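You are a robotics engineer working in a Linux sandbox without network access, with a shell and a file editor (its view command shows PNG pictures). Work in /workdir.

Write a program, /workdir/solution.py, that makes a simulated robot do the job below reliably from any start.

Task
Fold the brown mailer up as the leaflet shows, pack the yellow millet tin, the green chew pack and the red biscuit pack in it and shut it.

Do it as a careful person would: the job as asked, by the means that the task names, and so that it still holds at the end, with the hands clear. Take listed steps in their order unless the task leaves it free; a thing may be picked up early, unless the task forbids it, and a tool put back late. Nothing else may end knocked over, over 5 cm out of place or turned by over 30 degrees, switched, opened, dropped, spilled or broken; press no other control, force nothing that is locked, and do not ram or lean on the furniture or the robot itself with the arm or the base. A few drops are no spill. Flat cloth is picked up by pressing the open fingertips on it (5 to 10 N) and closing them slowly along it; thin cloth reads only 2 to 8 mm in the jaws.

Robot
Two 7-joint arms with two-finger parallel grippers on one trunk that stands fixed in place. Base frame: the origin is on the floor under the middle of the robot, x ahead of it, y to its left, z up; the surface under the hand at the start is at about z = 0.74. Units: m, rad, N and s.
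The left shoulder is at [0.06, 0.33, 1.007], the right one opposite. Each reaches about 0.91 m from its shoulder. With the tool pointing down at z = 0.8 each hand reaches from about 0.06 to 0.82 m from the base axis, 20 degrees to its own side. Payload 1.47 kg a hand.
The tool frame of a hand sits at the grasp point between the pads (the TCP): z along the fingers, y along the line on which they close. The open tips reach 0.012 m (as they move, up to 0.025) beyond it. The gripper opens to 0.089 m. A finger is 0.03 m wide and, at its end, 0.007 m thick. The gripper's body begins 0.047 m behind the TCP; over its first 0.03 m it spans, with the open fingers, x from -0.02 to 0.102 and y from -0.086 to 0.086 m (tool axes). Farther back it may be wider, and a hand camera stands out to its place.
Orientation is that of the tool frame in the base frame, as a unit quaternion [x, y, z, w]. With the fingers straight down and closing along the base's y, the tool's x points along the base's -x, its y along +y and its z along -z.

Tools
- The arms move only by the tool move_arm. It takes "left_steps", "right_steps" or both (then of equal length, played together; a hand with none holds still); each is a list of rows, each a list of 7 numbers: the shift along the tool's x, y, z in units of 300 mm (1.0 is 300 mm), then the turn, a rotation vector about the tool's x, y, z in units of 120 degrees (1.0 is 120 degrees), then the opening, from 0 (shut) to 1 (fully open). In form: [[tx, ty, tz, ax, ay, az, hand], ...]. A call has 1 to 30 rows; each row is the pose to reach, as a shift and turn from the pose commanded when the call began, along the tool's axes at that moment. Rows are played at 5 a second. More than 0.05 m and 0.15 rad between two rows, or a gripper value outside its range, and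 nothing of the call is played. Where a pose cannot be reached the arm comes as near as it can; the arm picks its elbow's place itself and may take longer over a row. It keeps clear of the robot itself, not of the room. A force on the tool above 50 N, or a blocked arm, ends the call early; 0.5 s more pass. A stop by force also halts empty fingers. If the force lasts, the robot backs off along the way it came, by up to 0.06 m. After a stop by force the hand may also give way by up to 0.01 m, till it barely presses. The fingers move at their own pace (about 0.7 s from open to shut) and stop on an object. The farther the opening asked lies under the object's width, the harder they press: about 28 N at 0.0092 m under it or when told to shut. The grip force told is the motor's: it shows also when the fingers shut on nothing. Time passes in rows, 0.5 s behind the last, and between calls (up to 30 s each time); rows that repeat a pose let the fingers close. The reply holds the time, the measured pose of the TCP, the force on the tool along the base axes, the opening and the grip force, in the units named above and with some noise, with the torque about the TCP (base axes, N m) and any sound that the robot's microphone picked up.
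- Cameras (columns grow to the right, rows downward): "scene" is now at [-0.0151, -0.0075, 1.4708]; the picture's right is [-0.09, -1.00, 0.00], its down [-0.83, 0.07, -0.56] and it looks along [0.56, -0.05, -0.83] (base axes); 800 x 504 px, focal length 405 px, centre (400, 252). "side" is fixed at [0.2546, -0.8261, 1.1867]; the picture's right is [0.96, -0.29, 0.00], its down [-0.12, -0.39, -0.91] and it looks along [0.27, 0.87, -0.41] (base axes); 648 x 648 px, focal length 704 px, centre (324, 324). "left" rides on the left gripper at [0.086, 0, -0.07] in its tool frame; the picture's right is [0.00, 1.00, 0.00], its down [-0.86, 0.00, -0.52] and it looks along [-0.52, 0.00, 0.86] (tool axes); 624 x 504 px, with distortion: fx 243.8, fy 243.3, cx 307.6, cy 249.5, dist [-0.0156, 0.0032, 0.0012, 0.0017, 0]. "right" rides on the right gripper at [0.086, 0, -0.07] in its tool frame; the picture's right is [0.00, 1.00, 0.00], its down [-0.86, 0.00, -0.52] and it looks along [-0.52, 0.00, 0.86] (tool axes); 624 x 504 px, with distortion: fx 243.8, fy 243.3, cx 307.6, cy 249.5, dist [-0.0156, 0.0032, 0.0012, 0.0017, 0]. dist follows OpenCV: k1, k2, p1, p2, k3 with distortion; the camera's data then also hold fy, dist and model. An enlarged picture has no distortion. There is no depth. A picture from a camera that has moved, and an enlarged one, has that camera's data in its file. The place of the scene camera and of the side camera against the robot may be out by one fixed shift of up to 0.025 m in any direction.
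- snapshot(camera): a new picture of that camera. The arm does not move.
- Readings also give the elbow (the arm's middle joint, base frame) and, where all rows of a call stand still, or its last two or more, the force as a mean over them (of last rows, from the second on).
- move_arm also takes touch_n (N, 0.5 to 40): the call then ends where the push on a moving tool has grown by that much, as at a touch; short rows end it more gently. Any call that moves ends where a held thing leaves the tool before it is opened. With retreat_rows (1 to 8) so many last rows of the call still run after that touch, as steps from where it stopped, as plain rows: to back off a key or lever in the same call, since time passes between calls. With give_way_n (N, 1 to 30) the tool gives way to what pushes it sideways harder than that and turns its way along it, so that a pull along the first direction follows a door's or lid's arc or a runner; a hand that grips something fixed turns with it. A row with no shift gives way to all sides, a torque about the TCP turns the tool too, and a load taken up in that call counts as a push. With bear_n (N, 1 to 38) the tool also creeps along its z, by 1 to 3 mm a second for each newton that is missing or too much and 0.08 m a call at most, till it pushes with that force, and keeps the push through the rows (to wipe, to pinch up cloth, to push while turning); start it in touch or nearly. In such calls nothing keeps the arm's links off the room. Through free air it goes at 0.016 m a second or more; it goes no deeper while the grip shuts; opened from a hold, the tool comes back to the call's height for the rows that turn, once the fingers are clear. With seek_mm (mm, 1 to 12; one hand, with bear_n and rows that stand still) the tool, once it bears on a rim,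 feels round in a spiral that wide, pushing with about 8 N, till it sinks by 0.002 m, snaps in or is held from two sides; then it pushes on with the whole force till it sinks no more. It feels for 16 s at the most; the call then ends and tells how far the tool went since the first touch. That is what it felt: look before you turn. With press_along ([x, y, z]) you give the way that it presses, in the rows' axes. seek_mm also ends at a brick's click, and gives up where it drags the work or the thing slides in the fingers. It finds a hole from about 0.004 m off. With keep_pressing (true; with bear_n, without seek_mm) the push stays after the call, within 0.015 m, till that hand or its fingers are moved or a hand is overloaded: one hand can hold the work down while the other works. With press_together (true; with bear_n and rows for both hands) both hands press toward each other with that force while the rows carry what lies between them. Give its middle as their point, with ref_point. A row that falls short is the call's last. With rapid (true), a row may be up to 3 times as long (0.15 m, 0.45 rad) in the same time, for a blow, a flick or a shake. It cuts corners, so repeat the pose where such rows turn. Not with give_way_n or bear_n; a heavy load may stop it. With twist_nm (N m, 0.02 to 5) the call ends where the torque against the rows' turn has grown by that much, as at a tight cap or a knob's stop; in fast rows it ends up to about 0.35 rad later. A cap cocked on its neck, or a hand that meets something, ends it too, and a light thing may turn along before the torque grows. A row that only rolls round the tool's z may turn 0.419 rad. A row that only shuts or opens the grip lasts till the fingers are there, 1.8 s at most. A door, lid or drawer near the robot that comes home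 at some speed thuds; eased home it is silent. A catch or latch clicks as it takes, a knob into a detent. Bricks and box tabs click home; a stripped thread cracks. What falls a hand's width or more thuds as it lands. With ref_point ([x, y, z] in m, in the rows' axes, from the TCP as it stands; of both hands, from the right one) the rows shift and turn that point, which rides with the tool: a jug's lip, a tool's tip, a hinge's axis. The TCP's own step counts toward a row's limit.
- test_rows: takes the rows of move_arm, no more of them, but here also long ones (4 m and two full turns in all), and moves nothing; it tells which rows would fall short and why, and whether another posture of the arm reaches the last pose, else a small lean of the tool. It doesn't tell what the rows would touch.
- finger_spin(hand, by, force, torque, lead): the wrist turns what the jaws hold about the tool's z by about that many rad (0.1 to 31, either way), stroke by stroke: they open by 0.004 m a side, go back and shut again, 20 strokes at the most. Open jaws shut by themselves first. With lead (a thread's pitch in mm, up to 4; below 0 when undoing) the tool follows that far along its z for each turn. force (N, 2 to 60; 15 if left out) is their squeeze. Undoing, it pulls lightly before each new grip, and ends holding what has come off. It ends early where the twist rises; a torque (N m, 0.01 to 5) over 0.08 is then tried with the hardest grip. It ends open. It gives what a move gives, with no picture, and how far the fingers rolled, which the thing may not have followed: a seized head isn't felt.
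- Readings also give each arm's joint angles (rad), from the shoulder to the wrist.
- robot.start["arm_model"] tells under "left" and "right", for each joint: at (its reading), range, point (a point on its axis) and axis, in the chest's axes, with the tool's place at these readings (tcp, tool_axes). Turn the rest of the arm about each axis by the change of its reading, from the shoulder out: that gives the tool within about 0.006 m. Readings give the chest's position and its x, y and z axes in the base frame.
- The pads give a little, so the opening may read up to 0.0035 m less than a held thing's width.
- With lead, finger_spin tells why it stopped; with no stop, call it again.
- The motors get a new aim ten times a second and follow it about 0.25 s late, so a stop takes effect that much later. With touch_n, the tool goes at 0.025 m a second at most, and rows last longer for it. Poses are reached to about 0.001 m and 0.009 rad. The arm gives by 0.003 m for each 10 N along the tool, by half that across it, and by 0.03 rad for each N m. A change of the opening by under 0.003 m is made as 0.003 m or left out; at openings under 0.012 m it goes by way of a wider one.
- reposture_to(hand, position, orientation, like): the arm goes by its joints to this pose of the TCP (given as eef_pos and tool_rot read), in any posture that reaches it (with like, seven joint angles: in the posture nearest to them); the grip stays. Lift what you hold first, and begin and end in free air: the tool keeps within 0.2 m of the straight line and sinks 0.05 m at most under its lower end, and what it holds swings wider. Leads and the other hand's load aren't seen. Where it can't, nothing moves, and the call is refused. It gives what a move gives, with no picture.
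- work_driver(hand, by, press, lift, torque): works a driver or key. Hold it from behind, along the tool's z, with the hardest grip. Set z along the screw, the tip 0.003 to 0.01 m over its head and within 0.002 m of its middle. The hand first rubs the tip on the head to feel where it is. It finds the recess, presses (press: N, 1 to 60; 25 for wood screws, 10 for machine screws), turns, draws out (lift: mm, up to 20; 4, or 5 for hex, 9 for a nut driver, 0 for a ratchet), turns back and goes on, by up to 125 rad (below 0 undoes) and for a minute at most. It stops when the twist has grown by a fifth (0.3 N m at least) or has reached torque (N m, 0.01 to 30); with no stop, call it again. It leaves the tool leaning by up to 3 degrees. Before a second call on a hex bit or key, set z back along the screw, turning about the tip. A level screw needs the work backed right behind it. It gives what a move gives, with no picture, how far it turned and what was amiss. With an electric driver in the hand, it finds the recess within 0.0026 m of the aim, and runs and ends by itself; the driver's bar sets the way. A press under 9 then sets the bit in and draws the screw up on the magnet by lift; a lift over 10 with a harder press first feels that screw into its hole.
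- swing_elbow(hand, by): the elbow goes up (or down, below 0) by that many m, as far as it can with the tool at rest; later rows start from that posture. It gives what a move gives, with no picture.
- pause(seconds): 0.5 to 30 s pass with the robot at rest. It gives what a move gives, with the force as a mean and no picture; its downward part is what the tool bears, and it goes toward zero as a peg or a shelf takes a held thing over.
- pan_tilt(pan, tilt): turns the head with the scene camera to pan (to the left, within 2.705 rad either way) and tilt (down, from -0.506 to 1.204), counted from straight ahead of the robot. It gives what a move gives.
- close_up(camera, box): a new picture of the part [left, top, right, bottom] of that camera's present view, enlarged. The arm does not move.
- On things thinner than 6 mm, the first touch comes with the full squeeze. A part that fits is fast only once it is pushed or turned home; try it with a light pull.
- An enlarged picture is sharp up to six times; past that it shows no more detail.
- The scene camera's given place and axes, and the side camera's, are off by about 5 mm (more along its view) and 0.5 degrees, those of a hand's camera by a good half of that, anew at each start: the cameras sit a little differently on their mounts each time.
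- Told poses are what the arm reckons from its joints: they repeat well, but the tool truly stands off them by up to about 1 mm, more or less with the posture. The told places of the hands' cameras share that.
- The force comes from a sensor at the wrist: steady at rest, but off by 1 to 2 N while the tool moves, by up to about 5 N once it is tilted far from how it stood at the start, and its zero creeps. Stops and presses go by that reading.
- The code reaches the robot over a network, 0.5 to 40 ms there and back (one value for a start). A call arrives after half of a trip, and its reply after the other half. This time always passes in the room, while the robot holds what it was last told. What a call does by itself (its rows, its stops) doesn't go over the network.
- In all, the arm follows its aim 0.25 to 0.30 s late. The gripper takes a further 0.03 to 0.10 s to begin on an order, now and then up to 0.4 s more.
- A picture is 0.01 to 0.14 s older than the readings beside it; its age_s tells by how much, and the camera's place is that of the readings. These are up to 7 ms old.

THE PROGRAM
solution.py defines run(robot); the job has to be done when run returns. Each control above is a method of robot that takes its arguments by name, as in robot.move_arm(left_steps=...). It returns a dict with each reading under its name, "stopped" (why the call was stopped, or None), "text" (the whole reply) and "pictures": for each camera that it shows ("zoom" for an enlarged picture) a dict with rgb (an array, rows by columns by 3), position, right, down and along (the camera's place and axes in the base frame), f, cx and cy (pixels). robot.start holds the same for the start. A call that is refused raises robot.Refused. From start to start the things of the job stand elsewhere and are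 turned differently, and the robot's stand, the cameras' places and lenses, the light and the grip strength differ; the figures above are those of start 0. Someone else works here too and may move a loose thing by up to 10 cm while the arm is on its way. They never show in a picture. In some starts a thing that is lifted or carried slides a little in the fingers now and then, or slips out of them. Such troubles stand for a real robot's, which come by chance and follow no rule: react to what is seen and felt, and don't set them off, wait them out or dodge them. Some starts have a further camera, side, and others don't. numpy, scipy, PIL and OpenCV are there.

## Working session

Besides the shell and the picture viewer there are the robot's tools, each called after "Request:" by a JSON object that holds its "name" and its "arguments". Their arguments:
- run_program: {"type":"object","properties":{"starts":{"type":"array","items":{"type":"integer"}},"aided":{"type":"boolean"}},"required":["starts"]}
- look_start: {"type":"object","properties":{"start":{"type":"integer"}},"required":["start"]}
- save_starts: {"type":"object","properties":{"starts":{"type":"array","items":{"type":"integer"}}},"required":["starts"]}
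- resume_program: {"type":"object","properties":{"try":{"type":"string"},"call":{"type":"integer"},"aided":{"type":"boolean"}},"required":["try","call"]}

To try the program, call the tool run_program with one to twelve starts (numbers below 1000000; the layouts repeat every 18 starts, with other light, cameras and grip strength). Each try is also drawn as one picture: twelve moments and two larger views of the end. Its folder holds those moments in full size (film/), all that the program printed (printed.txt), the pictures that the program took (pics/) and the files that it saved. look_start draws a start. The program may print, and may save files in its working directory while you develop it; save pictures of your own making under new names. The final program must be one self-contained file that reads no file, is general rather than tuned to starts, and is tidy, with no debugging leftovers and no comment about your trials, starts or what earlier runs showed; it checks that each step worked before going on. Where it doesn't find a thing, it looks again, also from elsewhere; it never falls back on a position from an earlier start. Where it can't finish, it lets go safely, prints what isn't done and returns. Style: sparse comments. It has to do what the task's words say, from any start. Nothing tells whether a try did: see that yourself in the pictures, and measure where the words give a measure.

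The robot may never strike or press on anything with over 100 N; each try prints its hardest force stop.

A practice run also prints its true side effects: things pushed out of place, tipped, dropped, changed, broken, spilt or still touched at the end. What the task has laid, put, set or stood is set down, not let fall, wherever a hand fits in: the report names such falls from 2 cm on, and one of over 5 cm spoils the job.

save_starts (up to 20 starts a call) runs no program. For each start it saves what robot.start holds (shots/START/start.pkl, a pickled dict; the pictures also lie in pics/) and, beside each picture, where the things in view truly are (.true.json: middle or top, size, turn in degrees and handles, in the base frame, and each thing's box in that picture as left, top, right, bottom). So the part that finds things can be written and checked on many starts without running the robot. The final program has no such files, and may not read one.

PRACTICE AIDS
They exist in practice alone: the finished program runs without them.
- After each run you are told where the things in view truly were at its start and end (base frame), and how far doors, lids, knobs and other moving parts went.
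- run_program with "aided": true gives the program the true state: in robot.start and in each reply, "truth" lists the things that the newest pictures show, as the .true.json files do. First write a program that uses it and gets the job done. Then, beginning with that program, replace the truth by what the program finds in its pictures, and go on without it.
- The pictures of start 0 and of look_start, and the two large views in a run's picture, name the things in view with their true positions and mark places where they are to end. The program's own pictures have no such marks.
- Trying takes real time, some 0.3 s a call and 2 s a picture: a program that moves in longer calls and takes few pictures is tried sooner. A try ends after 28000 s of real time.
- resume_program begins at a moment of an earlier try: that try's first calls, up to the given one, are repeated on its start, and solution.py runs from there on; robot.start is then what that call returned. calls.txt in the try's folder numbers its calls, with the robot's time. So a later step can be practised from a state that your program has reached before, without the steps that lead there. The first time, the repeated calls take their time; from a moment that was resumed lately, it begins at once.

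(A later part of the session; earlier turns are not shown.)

```bash
cd /workdir; ls; wc -l src/*; cat mk.sh
```

```text
__pycache__
dev
geo.py
good_v1.py
mk.sh
out.sh
pics
runs
shots
solution.py
src
src_0520
src_old
start0
summ.py
   62 src/10_head.py
  212 src/20_motion.py
   61 src/30_blank.py
  210 src/40_view.py
  205 src/45_sight.py
   87 src/50_grips.py
  232 src/60_fold.py
   74 src/70_lid.py
  173 src/80_goods.py
  185 src/90_job.py
 1501 total
#!/bin/bash
# no args: the final program; "dev [files]": with the logging harness
cd /workdir
if [ -n "$1" ]; then shift; cat src/*.py dev/model.py dev/harness.py dev/h2.py "$@" > solution.py; else cat src/*.py | grep -v '# dev$' > solution.py; fi
python3 -m py_compile solution.py && wc -l solution.py
```

```bash
cd /workdir; cat src/10_head.py src/20_motion.py src/30_blank.py
```

```text
"""Fold the roll-end mailer, pack the three goods in it and shut it.

Lengths are mm and angles degrees. The mailer's frame has its origin on the table under the middle
of the floor panel, x to the right as seen from the front wall, y toward the lid and z up.
"""
import re
from collections import Counter, namedtuple
from contextlib import suppress
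from functools import partial
from itertools import chain, product

import cv2
import numpy as np
from scipy.spatial.transform import Rotation

RIGHT, LEFT = 1, -1
NAME = {RIGHT: "right", LEFT: "left"}
TABLE = 740.0
SPAN = 88.9
UP = np.array([0.0, 0.0, 1.0])
HALF = 1.45
FINGER = 5.5
SHOULDER = np.array([330.0, -390.0])
MIDDLE = np.array([0.0, 45.0, 0.0])
THICK = 17.0

# A colour is told by two log ratios against the grey table: red to green and green to blue.
Good = namedtuple("Good", "size round slot painted colour")
GOODS = {
    "green chew pack": Good((75, 34), False, 59, (0, 17), lambda rg, gb: (rg < -0.12) & (gb > 0.15)),
    "red biscuit pack": Good((60, 42), False, -55, (0, 17), lambda rg, gb: rg > 0.3 + 0.8 * abs(gb)),
    "yellow millet tin": Good((51, 51), True, 4, (12, 17), lambda rg, gb: (rg > 0.05) & (gb > 0.3 + 1.7 * rg)),
}


class Failed(Exception):
    pass


def cos(a):
    return np.cos(np.radians(a))


def sin(a):
    return np.sin(np.radians(a))


def wrap(a):
    return (a + 180.0) % 360.0 - 180.0


def turn(axis, a):
    return cv2.Rodrigues(np.radians(a) * np.asarray(axis, float))[0]


def rz(a):
    return turn((0, 0, 1), a)


def vec(*v):
    return np.array(v, float)


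# A pose is [x, y, z of the point between the fingertips, heading of the hand camera (not wrapped),
# lean of the hand toward x, lean toward y, opening].
def attitude(cam, lean_x=0.0, lean_y=0.0):
    return turn((-lean_y, lean_x, 0), 1.0) @ rz(cam) @ np.diag([1.0, -1.0, -1.0])


def bearing(axes, near):
    """The inverse of attitude, with the camera's heading nearest to the one given."""
    back = -axes[:, 2]
    lean = back[:2] / max(np.hypot(*back[:2]), 1e-9) * np.degrees(np.arctan2(np.hypot(*back[:2]), back[2]))
    x = turn((-lean[1], lean[0], 0), -1.0) @ axes[:, 0]
    return near + wrap(np.degrees(np.arctan2(x[1], x[0])) - near), *lean


def tip_reach(opening):
    return np.sqrt(55.0 ** 2 - (opening / 2 - 9.0) ** 2) - 29.9


def tcp(p):
    axes = attitude(*p[3:6])
    return p[:3] - axes[:, 2] * tip_reach(p[6]), axes


def step_to(start, goal):
    (place, axes), (to, rot) = tcp(start), tcp(goal)
    spin = Rotation.from_matrix(axes.T @ rot).as_rotvec(degrees=True)
    return vec(*((to - place) @ axes / 300.0), *(spin / 120.0), np.clip(goal[6] / SPAN, 0, 1)).tolist()


def pose(at, cam, lean=(0, 0), opening=0.0, point=(0, 0, 0)):
    """The pose that puts a point of the tool, given from between the fingertips, at a place."""
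    return vec(*(vec(*at) - attitude(cam, *lean) @ vec(*point)), cam, *lean, opening)


def against(point, normal, cam, lean=(0, 0), opening=0.0, finger=0):
    """The pose in which the fingertips, or the one on that side of the tool's y, just touch a face."""
    x, y, z = vec(*normal) @ attitude(cam, *lean)
    middle = finger * (opening + FINGER) / 2
    stand = max(max(15.0 * abs(x) - (s * opening / 2 - middle) * y,
                    15.0 * abs(x) - (s * (opening / 2 + FINGER) - middle) * y,
                    8.0 * abs(x) - (s * (opening / 2 + 13.0) - middle) * y + 10.0 * z)
                for s in ([finger] if finger else [-1, 1]))
    return pose(vec(*point) + stand * vec(*normal), cam, lean, opening, (0, middle, 0))


def moved(p, dx=0.0, dy=0.0, dz=0.0, opening=None):
    q = p + vec(dx, dy, dz, 0, 0, 0, 0)
    q[6] = p[6] if opening is None else opening
    return q


class Frame:
    """A frame on the table. With side LEFT it is mirrored, so that one plan serves both ends."""

    def __init__(self, x=0.0, y=0.0, yaw=-90.0, side=RIGHT):
        self.origin, self.yaw, self.side = vec(x, y, TABLE), -90.0 + wrap(yaw + 90.0), side
        self.axes = rz(yaw) @ np.diag([side, 1.0, 1.0])

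    def of(self, side):
        return Frame(*self.origin[:2], self.yaw, side)

    def heading(self, cam):
        return cam if self.side == RIGHT else -180.0 - cam

    def to_base(self, p):
        lean = self.axes[:2, :2] @ p[4:6]
        return vec(*(self.origin + self.axes @ p[:3]), self.heading(p[3]) + self.yaw, *lean, p[6])

    def from_base(self, p):
        lean = self.axes[:2, :2].T @ p[4:6]
        return vec(*self.local(p[:3]), self.heading(p[3] - self.yaw), *lean, p[6])

    def local(self, points):
        return (np.asarray(points) - self.origin) @ self.axes

    def world(self, points):
        return np.asarray(points) @ self.axes.T + self.origin


class Hand:
    def __init__(self, rig, side):
        self.rig, self.side, self.name = rig, side, NAME[side]
        self.aim = self.zero = None
        self.load = None

    def read(self, key):
        return np.array(self.rig.reply[f"{self.name}_{key}"], float)

    def width(self):
        return 1000.0 * float(self.read("width"))

    def grips(self):
        return float(self.read("finger_force")) > 4.5

    def measured(self, opening=None):
        axes = Rotation.from_quat(self.read("tool_rot")).as_matrix()
        near = self.aim[3] if self.aim is not None else self.side * (-145 - np.degrees(self.read("joint angles")[6])) - 180
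        opening = self.width() if opening is None else opening
        return vec(*(1000.0 * self.read("eef_pos") + axes[:, 2] * tip_reach(opening)), *bearing(axes, near), opening)

    def balls(self):
        """Spheres, as x, y, z and radius, that cover the arm."""
        tip, elbow = 1000.0 * self.read("eef_pos"), 1000.0 * self.read("elbow")
        x, _, z = Rotation.from_quat(self.read("tool_rot")).as_matrix().T
        across = np.cross(elbow - tip, z)
        across /= np.linalg.norm(across)
        wrist = tip - 247 * z + 76 * np.cross(z, across)
        arm = [(60, -330 * self.side, 1007, 85), (*elbow, 110), (*wrist, 88), (*(tip - 305 * z), 58),
               (*(tip - 150 * z), 52), (*(tip - 70 * z), 58), (*(tip + 10 * z), 22)]
        motor = [(*(tip - 247 * z + s * 75 * across), 60) for s in (1, -1)]
        camera = (*(tip + 30 * x - 130 * z), 15), (*(tip + 90 * x - 82 * z), 26)
        return np.vstack([np.linspace(a, b, 14) for a, b in [*zip(arm, arm[1:]), motor, camera]])

    def tare(self):
        self.zero = self.read("ft_force")

    def force(self, frame):
        return (self.read("ft_force") - self.zero) @ frame.axes

    def at(self, frame):
        return frame.from_base(self.aim)

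    def felt(self, frame):
        return frame.from_base(self.measured())

    def go(self, frame, *poses, step=30.0, settle=0, **options):
        return self.rig.move({self: [frame.to_base(p) for p in poses]}, step, settle, **options)

    def unwind(self, frame, goal):
        """Go to a pose in free air by the joints, ending with the elbow up."""
        goal = frame.to_base(moved(goal, opening=self.aim[6]))
        place, axes = tcp(goal)
        roll = np.radians(-247.0 - Frame(side=self.side).from_base(goal)[3])
        try:
            self.rig.reply = self.rig.robot.reposture_to(
                hand=self.name, position=(place / 1000).tolist(), orientation=Rotation.from_matrix(axes).as_quat().tolist(),
                like=[0.82, -0.37, -0.51, 2.28, -0.19, 1.19, float(roll)])
        except self.rig.robot.Refused:
            self.rig.move({self: [goal]})
        self.aim = goal
        if self.rig.reply["stopped"]:
            self.rig.resync(self.rig.hands.values())
            raise Failed("the arm was stopped on its way")

    def bear(self, frame, force, rounds=8):
        """Shift the aim until what the hand touches pushes back with this force."""
        for _ in range(rounds):
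            excess = self.force(frame) - force
            if np.abs(excess).max() < 1.0 + 0.06 * np.linalg.norm(force):
                break
            self.go(frame, moved(self.at(frame), *np.clip(0.45 * excess, -8, 8)), step=4, settle=1)


class Rig:
    def __init__(self, robot):
        self.robot, self.reply, self.clicks, self.busy = robot, robot.start, 0, RIGHT
        self.hands = {side: Hand(self, side) for side in (RIGHT, LEFT)}
        for hand in self.hands.values():
            hand.aim = hand.measured()
            hand.tare()

    def move(self, plans, step=30.0, settle=0, **options):
        """Lead hands through equally long lists of poses. False if a touch that was asked for ended it."""
        hands = list(plans)
        self.busy = hands[0].side
        goals = list(zip(*plans.values()))
        for _ in range(12):
            path, last = [], [h.aim for h in hands]
            for row in goals:
                need = max(max(np.linalg.norm((g - p)[:3]) / step, np.abs((g - p)[3:6]).sum() / 7.5,
                               abs((g - p)[6]) / 25.0) for g, p in zip(row, last))
                n = max(1, int(np.ceil(need - 1e-6)))
                path += [[p + (g - p) * (k + 1) / n for g, p in zip(row, last)] for k in range(n)]
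                last = row
            path += [last] * settle
            idle = {h: h.aim for h in self.hands.values() if h not in hands}
            goals = self.play(hands, path, options)
            if not goals:
                return True
            if "as much as was asked" in self.reply["stopped"]:
                return False
            if "held thing left" not in self.reply["stopped"] or any(h.load for h in hands):
                break
            # Card that slides off the fingers while it is folded ends the call and unloads both hands.
            hands += list(idle)
            goals = [[*row, *idle.values()] for row in goals]
        raise Failed(self.reply["stopped"])

    def play(self, hands, path, options):
        """Play rows of poses. Returns those that a stop has left over."""
        for start in range(0, len(path), 30):
            rows = path[start:start + 30]
            steps = {f"{hand.name}_steps": [step_to(hand.aim, row[i]) for row in rows] for i, hand in enumerate(hands)}
            self.reply = self.robot.move_arm(**steps, **options)
            self.clicks += self.reply["text"].count("click")
            found = re.search(r"stopped in row (\d+)", self.reply["text"])
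            done = min(int(found.group(1)), len(rows)) if found else len(rows)
            for hand, p in zip(hands, rows[done - 1]):
                hand.aim = p
            if self.reply["stopped"]:
                self.resync(hands if "as much as was asked" in self.reply["stopped"] else self.hands.values())
                return path[start + done - 1:]
            if "out of reach" in self.reply["text"]:
                self.resync(hands)
                raise Failed("out of reach")
        return []

    @staticmethod
    def resync(hands):
        for hand in hands:
            hand.aim = hand.measured(hand.aim[6])

def blank_panels():
    """name: (parent, point on the hinge, direction away from the hinge, outline), lying flat."""
    def both(half):
        return half + [(-x, y) for x, y in reversed(half)]

    ear = [(95, 59.5), (145, 59.5), (148, 62.5), (148, 106), (123, 118.5), (95, 120)]
    wing = [(87.4, 124.5), (98, 126), (110, 131.5), (123, 141), (135, 155), (145, 170), (145, 206), (87.4, 226)]
    notch = [(11, -122.3), (9.5, -116.8), (5.5, -112.8), (0.1, -111.3)]
    flap = [(83, 232), (83, 270), (81.3, 278.4), (76.6, 285.6), (69.4, 290.3), (61, 292)]
    panels = {
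        "floor": (None, (0, 0), (0, 0), both([(98.3, -56.3), (98.3, 56.3)])),
        "front": ("floor", (0, -56.3), (0, -1), both([(96.3, -56.3), (96.3, -122.3)] + notch)),
        "back": ("floor", (0, 56.3), (0, 1), both([(96.3, 56.3), (96.3, 122.8)])),
        "lid": ("back", (0, 122.8), (0, 1), both([(88, 122.8), (88, 232)])),
        "flap": ("lid", (0, 232), (0, 1), both(flap)),
    }
    for s in (RIGHT, LEFT):
        for name, parent, hinge, outline in (
                ("front ear", "front", 95, [(x, -y) for x, y in ear]),
                ("back ear", "back", 95, ear),
                ("wing", "lid", 87.4, wing),
                ("outer", "floor", 98.3, [(98.3, -57.8), (164.4, -57.8), (164.4, 57.8), (98.3, 57.8)]),
                ("top", ("outer", s), 164.4, [(164.4, -54.3), (171, -54.3), (171, 54.3), (164.4, 54.3)]),
                ("inner", ("top", s), 171, [(171, -54.3), (236, -51.5), (236, 51.5), (171, 54.3)])):
            panels[name, s] = (parent, (s * hinge, 0), (s, 0), [(s * x, y) for x, y in outline])
    return panels


PANELS = blank_panels()


def placements(angles):
    """Rotation and shift that take each panel from the flat blank to its place at these fold angles."""
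    out = {}
    for name, (parent, hinge, away, _) in PANELS.items():
        rot, shift = out.get(parent, (np.eye(3), np.zeros(3)))
        fold = turn((away[1], -away[0], 0), angles.get(name, 0.0))
        pivot = vec(*hinge, HALF)
        out[name] = rot @ fold, shift + rot @ (pivot - fold @ pivot)
    return out



class Crease:
    """A hinge seen end-on: a panel that lay along `away` folds toward `toward`."""

    def __init__(self, point, away, toward=(0, 0, 1)):
        self.point, self.away, self.toward = vec(*point), vec(*away), vec(*toward)

    def along(self, a):
        return self.away * cos(a) + self.toward * sin(a)

    def outward(self, a):
        return self.along(a - 90.0)

    def at(self, a, r, off=0.0):
        return self.point + r * self.along(a) + off * self.outward(a)

    def push(self, a, r, cam, lean=(0, 0), off=0.0):
        return against(self.at(a, r, HALF + off), self.outward(a), cam, lean)
```

```bash
cd /workdir; cat src/40_view.py src/45_sight.py
```

```text
class View:
    """One picture and its camera. `mend` is the turn and shift that correct the camera's given place."""

    def __init__(self, picture, mend=(np.eye(3), 0.0)):
        self.rgb, self.f, self.centre = picture["rgb"], picture["f"], vec(picture["cx"], picture["cy"]) - 0.5
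        if "dist" in picture:
            lens, plain = ([[self.f, 0, self.centre[0]], [0, fy, self.centre[1]], [0, 0, 1]] for fy in (picture["fy"], self.f))
            self.rgb = cv2.undistort(self.rgb, vec(*lens), vec(*picture["dist"]), None, vec(*plain))
        self.place = mend[0] @ (1000.0 * vec(*picture["position"])) + mend[1]
        self.axes = np.array([picture[k] for k in ("right", "down", "along")]) @ mend[0].T
        self.hidden = np.zeros(self.rgb.shape[:2], np.uint8)
        self.tint = self.card = self.slope = None

    def depth(self, points):
        return (points - self.place) @ self.axes[2]

    def project(self, points):
        v = (points - self.place) @ self.axes.T
        return self.centre + self.f * v[..., :2] / np.maximum(v[..., 2:], 1.0)

    def ground(self, pixels=None, height=0.0):
        """Where the rays of these pixels, or of all, meet a level plane over the table."""
        if pixels is None:
            pixels = np.stack(np.indices(self.hidden.shape)[::-1], -1)
        rays = (pixels - self.centre) / self.f @ self.axes[:2] + self.axes[2]
        return self.place + rays * (TABLE + height - self.place[2]) / np.minimum(rays[..., 2:], -1e-3)

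    def sample(self, image, points, border=cv2.BORDER_CONSTANT):
        u, v = np.moveaxis(self.project(points).astype(np.float32), -1, 0)
        return cv2.remap(image, u, v, cv2.INTER_LINEAR, borderMode=border)

    def patch(self, image, xs, ys):
        """An image of this view laid out on a grid on the table."""
        x, y = np.meshgrid(xs, ys, indexing="ij")
        return self.sample(image, np.dstack([x, y, np.full(x.shape, TABLE)]))

    def hide(self, balls):
        for *centre, radius in balls:
            if self.depth(centre) > radius:
                spot = np.clip(self.project(centre), -9000, 9000).astype(int).tolist()
                cv2.circle(self.hidden, spot, int(self.f * radius / self.depth(centre)), 1, -1)

    def table_edge(self):
        """The near edge of the table, where the picture steps up in blue."""
        xs = np.arange(180.0, 480.0)
        blue = self.patch(self.rgb[..., 2].astype(np.float32), xs, np.arange(-450, 450, 4))
        return xs[5 + np.median(blue[4:] - blue[:-4], axis=1).argmax()]

    def sort_pixels(self, edge):
        """Set `tint`, the log colour against the grey of the table; `card`, which is 1 for card, -1 for
        none and 0 for unknown; and `slope`, the gradient of the brightness within the card."""
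        log = np.log(cv2.GaussianBlur(self.rgb.astype(np.float32), (0, 0), 1.0) + 4.0)
        x, y, _ = np.moveaxis(self.ground(), -1, 0)
        light, warmth = log.mean(2), log[..., 0] - log[..., 2]
        known = (self.hidden == 0) & (x > edge) & (abs(y) < 520)
        table = known & (x < edge + 450) & (light > np.percentile(light, 30))
        if table.sum() < 2000:
            raise Failed("the table is not in view")
        table &= abs(warmth - np.percentile(warmth[table], 20)) < 0.1
        self.tint = log - np.median(log[table], axis=0)
        brown = np.clip((cv2.dilate(self.tint[..., 0] - self.tint[..., 2], np.ones((3, 3))) - 0.33) / 0.2, -1, 1)
        self.card = brown * (known & (self.tint.mean(2) > -1.9))
        within = cv2.erode((known & (self.card >= 0)).astype(np.uint8), np.ones((9, 9)))
        self.slope = np.dstack(np.gradient(light)[::-1]) * within[..., None]

    def footprint(self, good, edge, base=0.0):
        """The outline of one of the goods that stands at this height, or None if it is not seen."""
        red, green, blue = np.moveaxis(self.tint, -1, 0)
        mask = (good.colour(red - green, green - blue) & (self.tint.max(2) > -2.0)).astype(np.uint8)
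        mask = cv2.morphologyEx(mask, cv2.MORPH_OPEN, np.ones((3, 3)))
        blobs = []
        for contour in cv2.findContours(mask, cv2.RETR_EXTERNAL, cv2.CHAIN_APPROX_SIMPLE)[0]:
            points = self.ground(contour[:, 0], base + good.painted[1])[:, :2]
            area, middle = cv2.contourArea(points.astype(np.float32)), points.mean(0)
            if area > 60 and edge - 10 < middle[0] < edge + 620 and abs(middle[1]) < 640:
                blobs.append((area, middle, contour[:, 0]))
        for _, middle, _ in sorted(blobs, key=lambda blob: -blob[0])[:3]:
            pixels = np.vstack([p for _, m, p in blobs if np.linalg.norm(m - middle) < 0.7 * good.size[0]])
            low, high = (cv2.convexHull(self.ground(pixels, base + h)[:, :2].astype(np.float32)) for h in good.painted)
            area, outline = cv2.intersectConvexConvex(low, high)
            if 0.25 < area / np.prod(good.size) < 1.7:
                return outline[:, 0]
        return None

    def disc(self, radius, edge, height):
        """The outline of a plain grey disc, which is all that shows of a tin lying upside down."""
        grid = np.dstack(np.meshgrid(np.arange(edge + 20, edge + 450, 3.0), np.arange(-560.0, 560.0, 3.0), [TABLE + height]))
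        tint = np.where(self.hidden[..., None], np.nan, self.tint)
        tint[[0, -1]] = tint[:, [0, -1]] = np.nan
        sample = partial(self.sample, tint, border=cv2.BORDER_REPLICATE)
        middle, ring = sample(grid), [rz(a)[0] for a in range(0, 360, 15)]
        inner, outer = (np.array([np.abs(sample(grid + r * u) - middle).max(2) for u in ring]) for r in (radius - 6, radius + 2))
        grey = (np.ptp(middle, axis=2) < 0.35) & (middle.mean(2) > -1.6)
        share = grey * ((inner < 0.13) & (outer > inner + 0.12)).mean(0)
        best = grid.reshape(-1, 3)[share.argmax()]
        self.share = share.max(), best  # dev
        if share.max() < 0.68:
            return None
        best = grid[(share > share.max() - 0.1) & (np.linalg.norm(grid - best, axis=2) < 10)].mean(0)
        return np.float32([(best + radius * u)[:2] for u in ring])

    def spot(self, good, edge, base=0.0, fallen=False):
        """The middle of one of the goods and the direction of its long side."""
        outline = self.footprint(good, edge, base)
        if outline is None and fallen and good.round:
            outline = self.disc(good.size[0] / 2, edge, base + THICK)
        if outline is None:
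            return None
        (x, y), (a, b), yaw = cv2.minAreaRect(outline)
        return x, y, 0.0 if good.round else yaw + 90.0 * (b > a)


class Match:
    """How well the mailer in some state fits a view. A state has x, y, yaw, the fold angles and `near`,
    by which the camera is nearer than given."""

    PLACE = ("x", "y", "yaw")
    STEP = {"yaw": 0.4, "near": 3.0}
    SLABS = {name: np.array([(x, y, z) for z in (0, 2 * HALF) for x, y in p[3]]) for name, p in PANELS.items()}

    def __init__(self, view, before):
        self.view, self.before = view, before
        self.ray = self.frame(before).world(MIDDLE) - view.place
        self.pixel = np.linalg.norm(self.ray) / view.f
        self.ray /= np.linalg.norm(self.ray)

    @staticmethod
    def frame(state):
        return Frame(state["x"], state["y"], state["yaw"])

    def outlines(self, state):
        frame, nearer = self.frame(state), state.get("near", 0.0) * self.ray
        return {name: self.view.project(frame.world(self.SLABS[name] @ rot.T + shift) - nearer)
                for name, (rot, shift) in placements(state).items()}

    def shape(self, outlines):
        mask = np.zeros_like(self.view.hidden)
        for outline in outlines.values():
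            cv2.fillConvexPoly(mask, cv2.convexHull(np.clip(16 * outline, -2e5, 2e5).astype(np.int32)), 1, shift=4)
        return mask

    def rim(self, outline):
        """The length of a panel's outline, less its hinge, along which the picture has an edge."""
        corner = (outline[:len(outline) // 2] + outline[len(outline) // 2:]) / 2
        side = np.diff(corner, axis=0)
        u, v = (corner[:-1] + np.linspace(0.03, 0.97, 24)[:, None, None] * side).astype(np.float32).T
        slope = cv2.remap(self.view.slope, u, v, cv2.INTER_LINEAR)
        across = np.abs(slope[..., 0] * side[:, 1:] - slope[..., 1] * side[:, :1])
        return np.minimum(10.0 * across, self.pixel * np.linalg.norm(side, axis=1)[:, None]).mean(1).sum()

    def score(self, state, hinges=()):
        """Card covered less table covered, in square mm. Edges of these panels add to it and changes cost a little."""
        outlines = self.outlines(state)
        mask = self.shape(outlines)
        total = cv2.mean(self.view.card, mask)[0] * cv2.countNonZero(mask) * self.pixel ** 2
        return total + sum(4.0 * self.rim(outlines[h]) - 1.5 * abs(state[h] - self.before[h]) for h in hinges)

    def best(self, states, hinges=()):
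        return max(states, key=lambda s: self.score(s, hinges))

    def climb(self, state, keys, strides):
        hinges = [k for k in keys if k in PANELS]
        top = self.score(state, hinges)
        for stride in strides:
            better = True
            while better:
                better = False
                for key, sign in product(keys, (1, -1)):
                    trial = {**state, key: state.get(key, 0.0) + sign * stride * self.STEP.get(key, 1.0)}
                    score = self.score(trial, hinges)
                    if score > top + 1:
                        state, top, better = trial, score, True
        return state

    def refine(self, state, hinges):
        for strides in ((16, 8, 4), (4, 2, 1), (1, 0.5, 0.25)):
            for hinge in hinges:
                state = self.best([state] + [{**state, hinge: a} for a in range(0, 99, 3)], [hinge])
            state = self.climb(state, self.PLACE, strides)
        return state

    def guesses(self, edge):
        """Rough places of the mailer, for when it is not where it was."""
        points = self.view.ground(np.argwhere(self.view.card > 0)[:, ::-1], 10)
        points = points[points[:, 0] < edge + 520]
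        if len(points) < 200:
            return []
        middle = np.average(points, 0, self.view.depth(points) ** 3)
        reach = 180 if self.before["back"] < 20 else 50
        states = [{**self.before, "yaw": yaw, **dict(zip("xy", middle - rz(yaw) @ MIDDLE))}
                  for yaw in self.before["yaw"] + np.arange(-reach, reach, 10)]
        return [self.climb(state, self.PLACE, (32, 16, 8)) for state in sorted(states, key=self.score)[-4:]]

    def agreement(self, state):
        """The lesser of the share of card under the shape and the share of table round it."""
        mask = self.shape(self.outlines(state))
        size = int(30 / self.pixel)
        inside, ring = self.view.card[mask > 0], self.view.card[cv2.dilate(mask, np.ones((size, size))) > mask]
        if (inside > 0).sum() * self.pixel ** 2 < 9000:
            return 0.0
        return min((inside > 0).sum() / (inside != 0).sum(), (ring < 0).sum() / max((ring != 0).sum(), 1))

    def fit(self, hinges, edge):
        state = self.refine(self.before, hinges)
        if self.agreement(state) < 0.88:
            starts = [self.climb(self.before, self.PLACE, (16, 8)), *self.guesses(edge)]
            state = self.best([state] + [self.refine(start, hinges) for start in starts], hinges)
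        return state


class Moves:
    """Ways through the free air. All are planned for the right hand and mirrored for the left."""

    PARK = (250, 0, 230)
    CLEAR = (430, -110, 290)

    def __init__(self, rig):
        self.rig = rig
        self.state = {**dict.fromkeys(PANELS, 0.0), "x": 500.0, "y": 0.0, "yaw": -90.0}

    @property
    def frame(self):
        return Match.frame(self.state)

    @frame.setter
    def frame(self, frame):
        self.state.update(x=frame.origin[0], y=frame.origin[1], yaw=frame.yaw)

    def end(self, side):
        return self.rig.hands[side], self.frame.of(side)

    def home(self, side):
        return self.rig.hands[side], Frame(450, 0, side=side)

    def park(self, side, cam=None):
        hand, home = self.home(side)
        p = hand.at(home)
        aside = pose(self.PARK, np.clip(p[3], -360, -120 if np.hypot(*p[4:6]) > 5 else -90), opening=p[6])
        goal = pose(self.PARK, aside[3] if cam is None else cam, opening=p[6])
        if np.abs(p - goal).max() > 2:
            hand.go(home, moved(p, dz=max(0, 170 - p[2])), aside, step=45)
            hand.unwind(home, goal)

    def stand_clear(self):
        """Draw both hands out of the scene camera's view of the table."""
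        for side in NAME:
            hand, home = self.home(side)
            if np.abs(hand.at(home)[:3] - self.CLEAR).max() > 2:
                self.park(side, -200)
                hand.go(home, pose(self.CLEAR, -200, opening=hand.aim[6]), step=45)

    def reach(self, side, goal, height=170.0, frame=None):
        """Come to a pose from above, having turned the wrist well off to the hand's own side."""
        hand, f = self.rig.hands[side], frame or self.frame.of(side)
        if abs(goal[3] - hand.at(f)[3]) > 45:
            self.park(side, goal[3])
        p = hand.at(f)
        hand.go(f, moved(p, dz=max(0, height - p[2])), moved(goal, dz=max(0, height - goal[2])), goal, settle=2)
        hand.tare()


class Sight(Moves):
    """Finds the mailer and the goods. The scene camera is corrected by a hand camera and by the grips."""

    def __init__(self, rig):
        super().__init__(rig)
        self.mend = np.eye(3), np.zeros(3)
        self.edge = self.backdrop = self.clutter = None
        self.fixed, self.goods, self.packing, self.fallen = {}, {}, {}, set()

    def snapshot(self, camera):
        return self.rig.robot.snapshot(camera=camera)["pictures"][camera]

    def scene(self, at):
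        """The scene camera's view, enlarged round a place."""
        middle, half = self.backdrop.project(at), vec(324, 270) * self.backdrop.f / self.backdrop.depth(at)
        size = self.backdrop.hidden.shape[::-1]
        middle = np.clip(middle, 0, size)
        box = np.clip([middle - half, middle + half], 0, size).astype(int).ravel().tolist()
        view = View(self.rig.robot.close_up(camera="scene", box=box)["pictures"]["zoom"], self.mend)
        for hand in self.rig.hands.values():
            view.hide(hand.balls())
        if self.clutter is not None:
            view.hidden |= self.backdrop.sample(self.clutter, view.ground()) > 0.5
        view.sort_pixels(self.edge)
        return view

    def hand_view(self, hand):
        view = View(self.snapshot(hand.name))
        view.sort_pixels(self.edge + 20)
        return view

    def from_above(self, x, y, headings):
        side = RIGHT if y < 0 else LEFT
        hand, f = self.rig.hands[side], Frame(min(x, 580), y, side=side)
        self.park(side, headings[0])
        views = []
        for cam in headings:
            hand.go(f, pose(rz(cam) @ vec(30, 0, 260), cam, opening=SPAN), step=45, settle=3)
            views.append(self.hand_view(hand))
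        self.stand_clear()
        return views

    def views(self, at):
        """A place, and then the whole table from ever more sides."""
        yield self.scene(at)
        self.stand_clear()
        places = [vec(self.edge + 240, y, TABLE) for y in (-330, 330, 0)]
        for place in places:
            yield self.scene(place)
        for place in places:
            yield from self.from_above(*place[:2], (-90, -210))

    def correct(self, seen, true, nearer=0.0):
        spin = rz(true.yaw - seen.yaw)
        self.mend = spin @ self.mend[0], spin @ (self.mend[1] + nearer - seen.origin) + true.origin
        self.frame = true

    def set_backdrop(self, picture):
        self.backdrop = View(picture, self.mend)
        self.edge = self.backdrop.table_edge()
        self.backdrop.sort_pixels(self.edge)

    def survey(self):
        """Find the flat blank. Two views of it by a hand camera, half a turn apart so that their errors
        cancel, tell how far off the scene camera is."""
        def sharp(view):
            match = Match(view, self.state)
            state = match.climb(match.fit((), self.edge), (*Match.PLACE, "near"), (4, 2, 1, 0.5, 0.25))
            return {**state, "near": 0.0}, state.get("near", 0.0) * match.ray, match.agreement(state)

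        self.stand_clear()
        for pan in (0.0, 0.0, 0.3, -0.3, 0.0):
            self.rig.robot.pan_tilt(pan=pan, tilt=0.95)
            self.set_backdrop(self.snapshot("scene"))
            self.state = Match(self.backdrop, self.state).fit((), self.edge)
            middle = self.frame.world(MIDDLE)
            self.state, nearer, fit = sharp(self.scene(middle))
            if fit < 0.85:
                continue
            close = [sharp(view) for view in self.from_above(*middle[:2], (-150, -330))]
            picture = self.snapshot("scene")
            after = sharp(self.scene(middle))[0]
            self.note(f"survey {fit:.2f} {[round(c[2], 2) for c in close]} {nearer} {[c[1] for c in close]}")  # dev
            if min(c[2] for c in close) > 0.8 and max(abs(after[k] - self.state[k]) for k in Match.PLACE) < 2:
                self.correct(self.frame, Frame(*(np.mean([c[0][k] for c in close]) for k in Match.PLACE)), nearer)
                self.set_backdrop(picture)
                match = Match(self.backdrop, self.state)
                blank = cv2.dilate(match.shape(match.outlines(self.state)), np.ones((9, 9)))
                self.clutter = cv2.dilate(np.float32(self.backdrop.card > blank), np.ones((5, 5)))
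                return
        raise Failed("the flat mailer is not to be seen")

    def look(self, *hinges, still=False):
        """Find the mailer anew, and the angles of these hinges. With `still` the hands stay where they are."""
        self.state.update(self.fixed)
        hinges = [hinge for hinge in hinges if hinge not in self.fixed]
        at = self.frame.world((0, 50, 50))
        for view in [self.scene(at)] if still else self.views(at):
            match = Match(view, self.state)
            state = match.fit(hinges, self.edge)
            self.saw(match, state, hinges)  # dev
            if match.agreement(state) > 0.75:
                self.state = state
                return
        raise Failed("the mailer is not to be seen")

    def confirm(self, *hinges, pinned=None, within=14):
        """Look again once a hand holds the mailer. A grip sets its turn, and its place along the pinned
        axis, more truly than the camera can tell."""
        planned = self.frame
        self.look(*hinges, still=True)
        off = planned.local(self.frame.origin)
        if np.abs(off).max() > within or abs(wrap(self.frame.yaw - planned.yaw)) > 6:
            raise Failed("the mailer has moved")
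        if pinned is not None and abs(off[pinned]) < 6:
            off[pinned] = 0.0
            self.correct(self.frame, Frame(*planned.world(off)[:2], planned.yaw))

    def find(self, name, hand=None):
        at = vec(*self.goods.get(name, (self.edge + 240, 0))[:2], TABLE)
        for view in chain([self.hand_view(hand)] if hand else [], self.views(at)):
            found = view.spot(GOODS[name], self.edge, 0.0, name in self.fallen)
            self.found(name, found, view)  # dev
            if found:
                self.goods[name] = found
                return found
        raise Failed(f"the {name} is not to be seen")

    def held_off(self, hand, f):
        """How far along y the thing in an upright hand sits from the middle of the fingers, told by its near end."""
        tip, good = hand.felt(f), GOODS[hand.load]
        outline = self.hand_view(hand).footprint(good, self.edge, tip[2] - 5)
        if outline is None:
            return 0.0
        off = f.local(np.pad(outline, ((0, 0), (0, 1))))[:, 1].min() + good.size[0] / 2 - tip[1]
        self.held(hand, f, off)  # dev
        return off if 6 < abs(off) < 45 else 0.0

    def contents(self, hand):
        """The goods that a hand sees in the box, with their places in the mailer's frame."""
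        view = self.hand_view(hand)
        box = Match.frame(Match(view, self.state).climb(self.state, Match.PLACE, (4, 2, 1, 0.5)))
        self.note(f"box off {self.frame.local(box.origin)} {box.yaw - self.frame.yaw:.1f}")  # dev
        spots = {name: view.spot(good, self.edge, 2 * HALF, name in self.fallen) for name, good in GOODS.items()}
        spots = {name: (*box.local(vec(*s[:2], 0))[:2], s[2] - box.yaw) for name, s in spots.items() if s}
        self.inside(spots, view)  # dev
        return {name: s for name, s in spots.items() if abs(s[0]) < 90 and abs(s[1]) < 55}

    def bare(self, x, y):
        around = np.arange(-55, 56, 5)
        warmth = self.backdrop.tint[..., 0] - self.backdrop.tint[..., 2]
        return np.abs(self.backdrop.patch(warmth, x + around, y + around)).max() < 0.3
```

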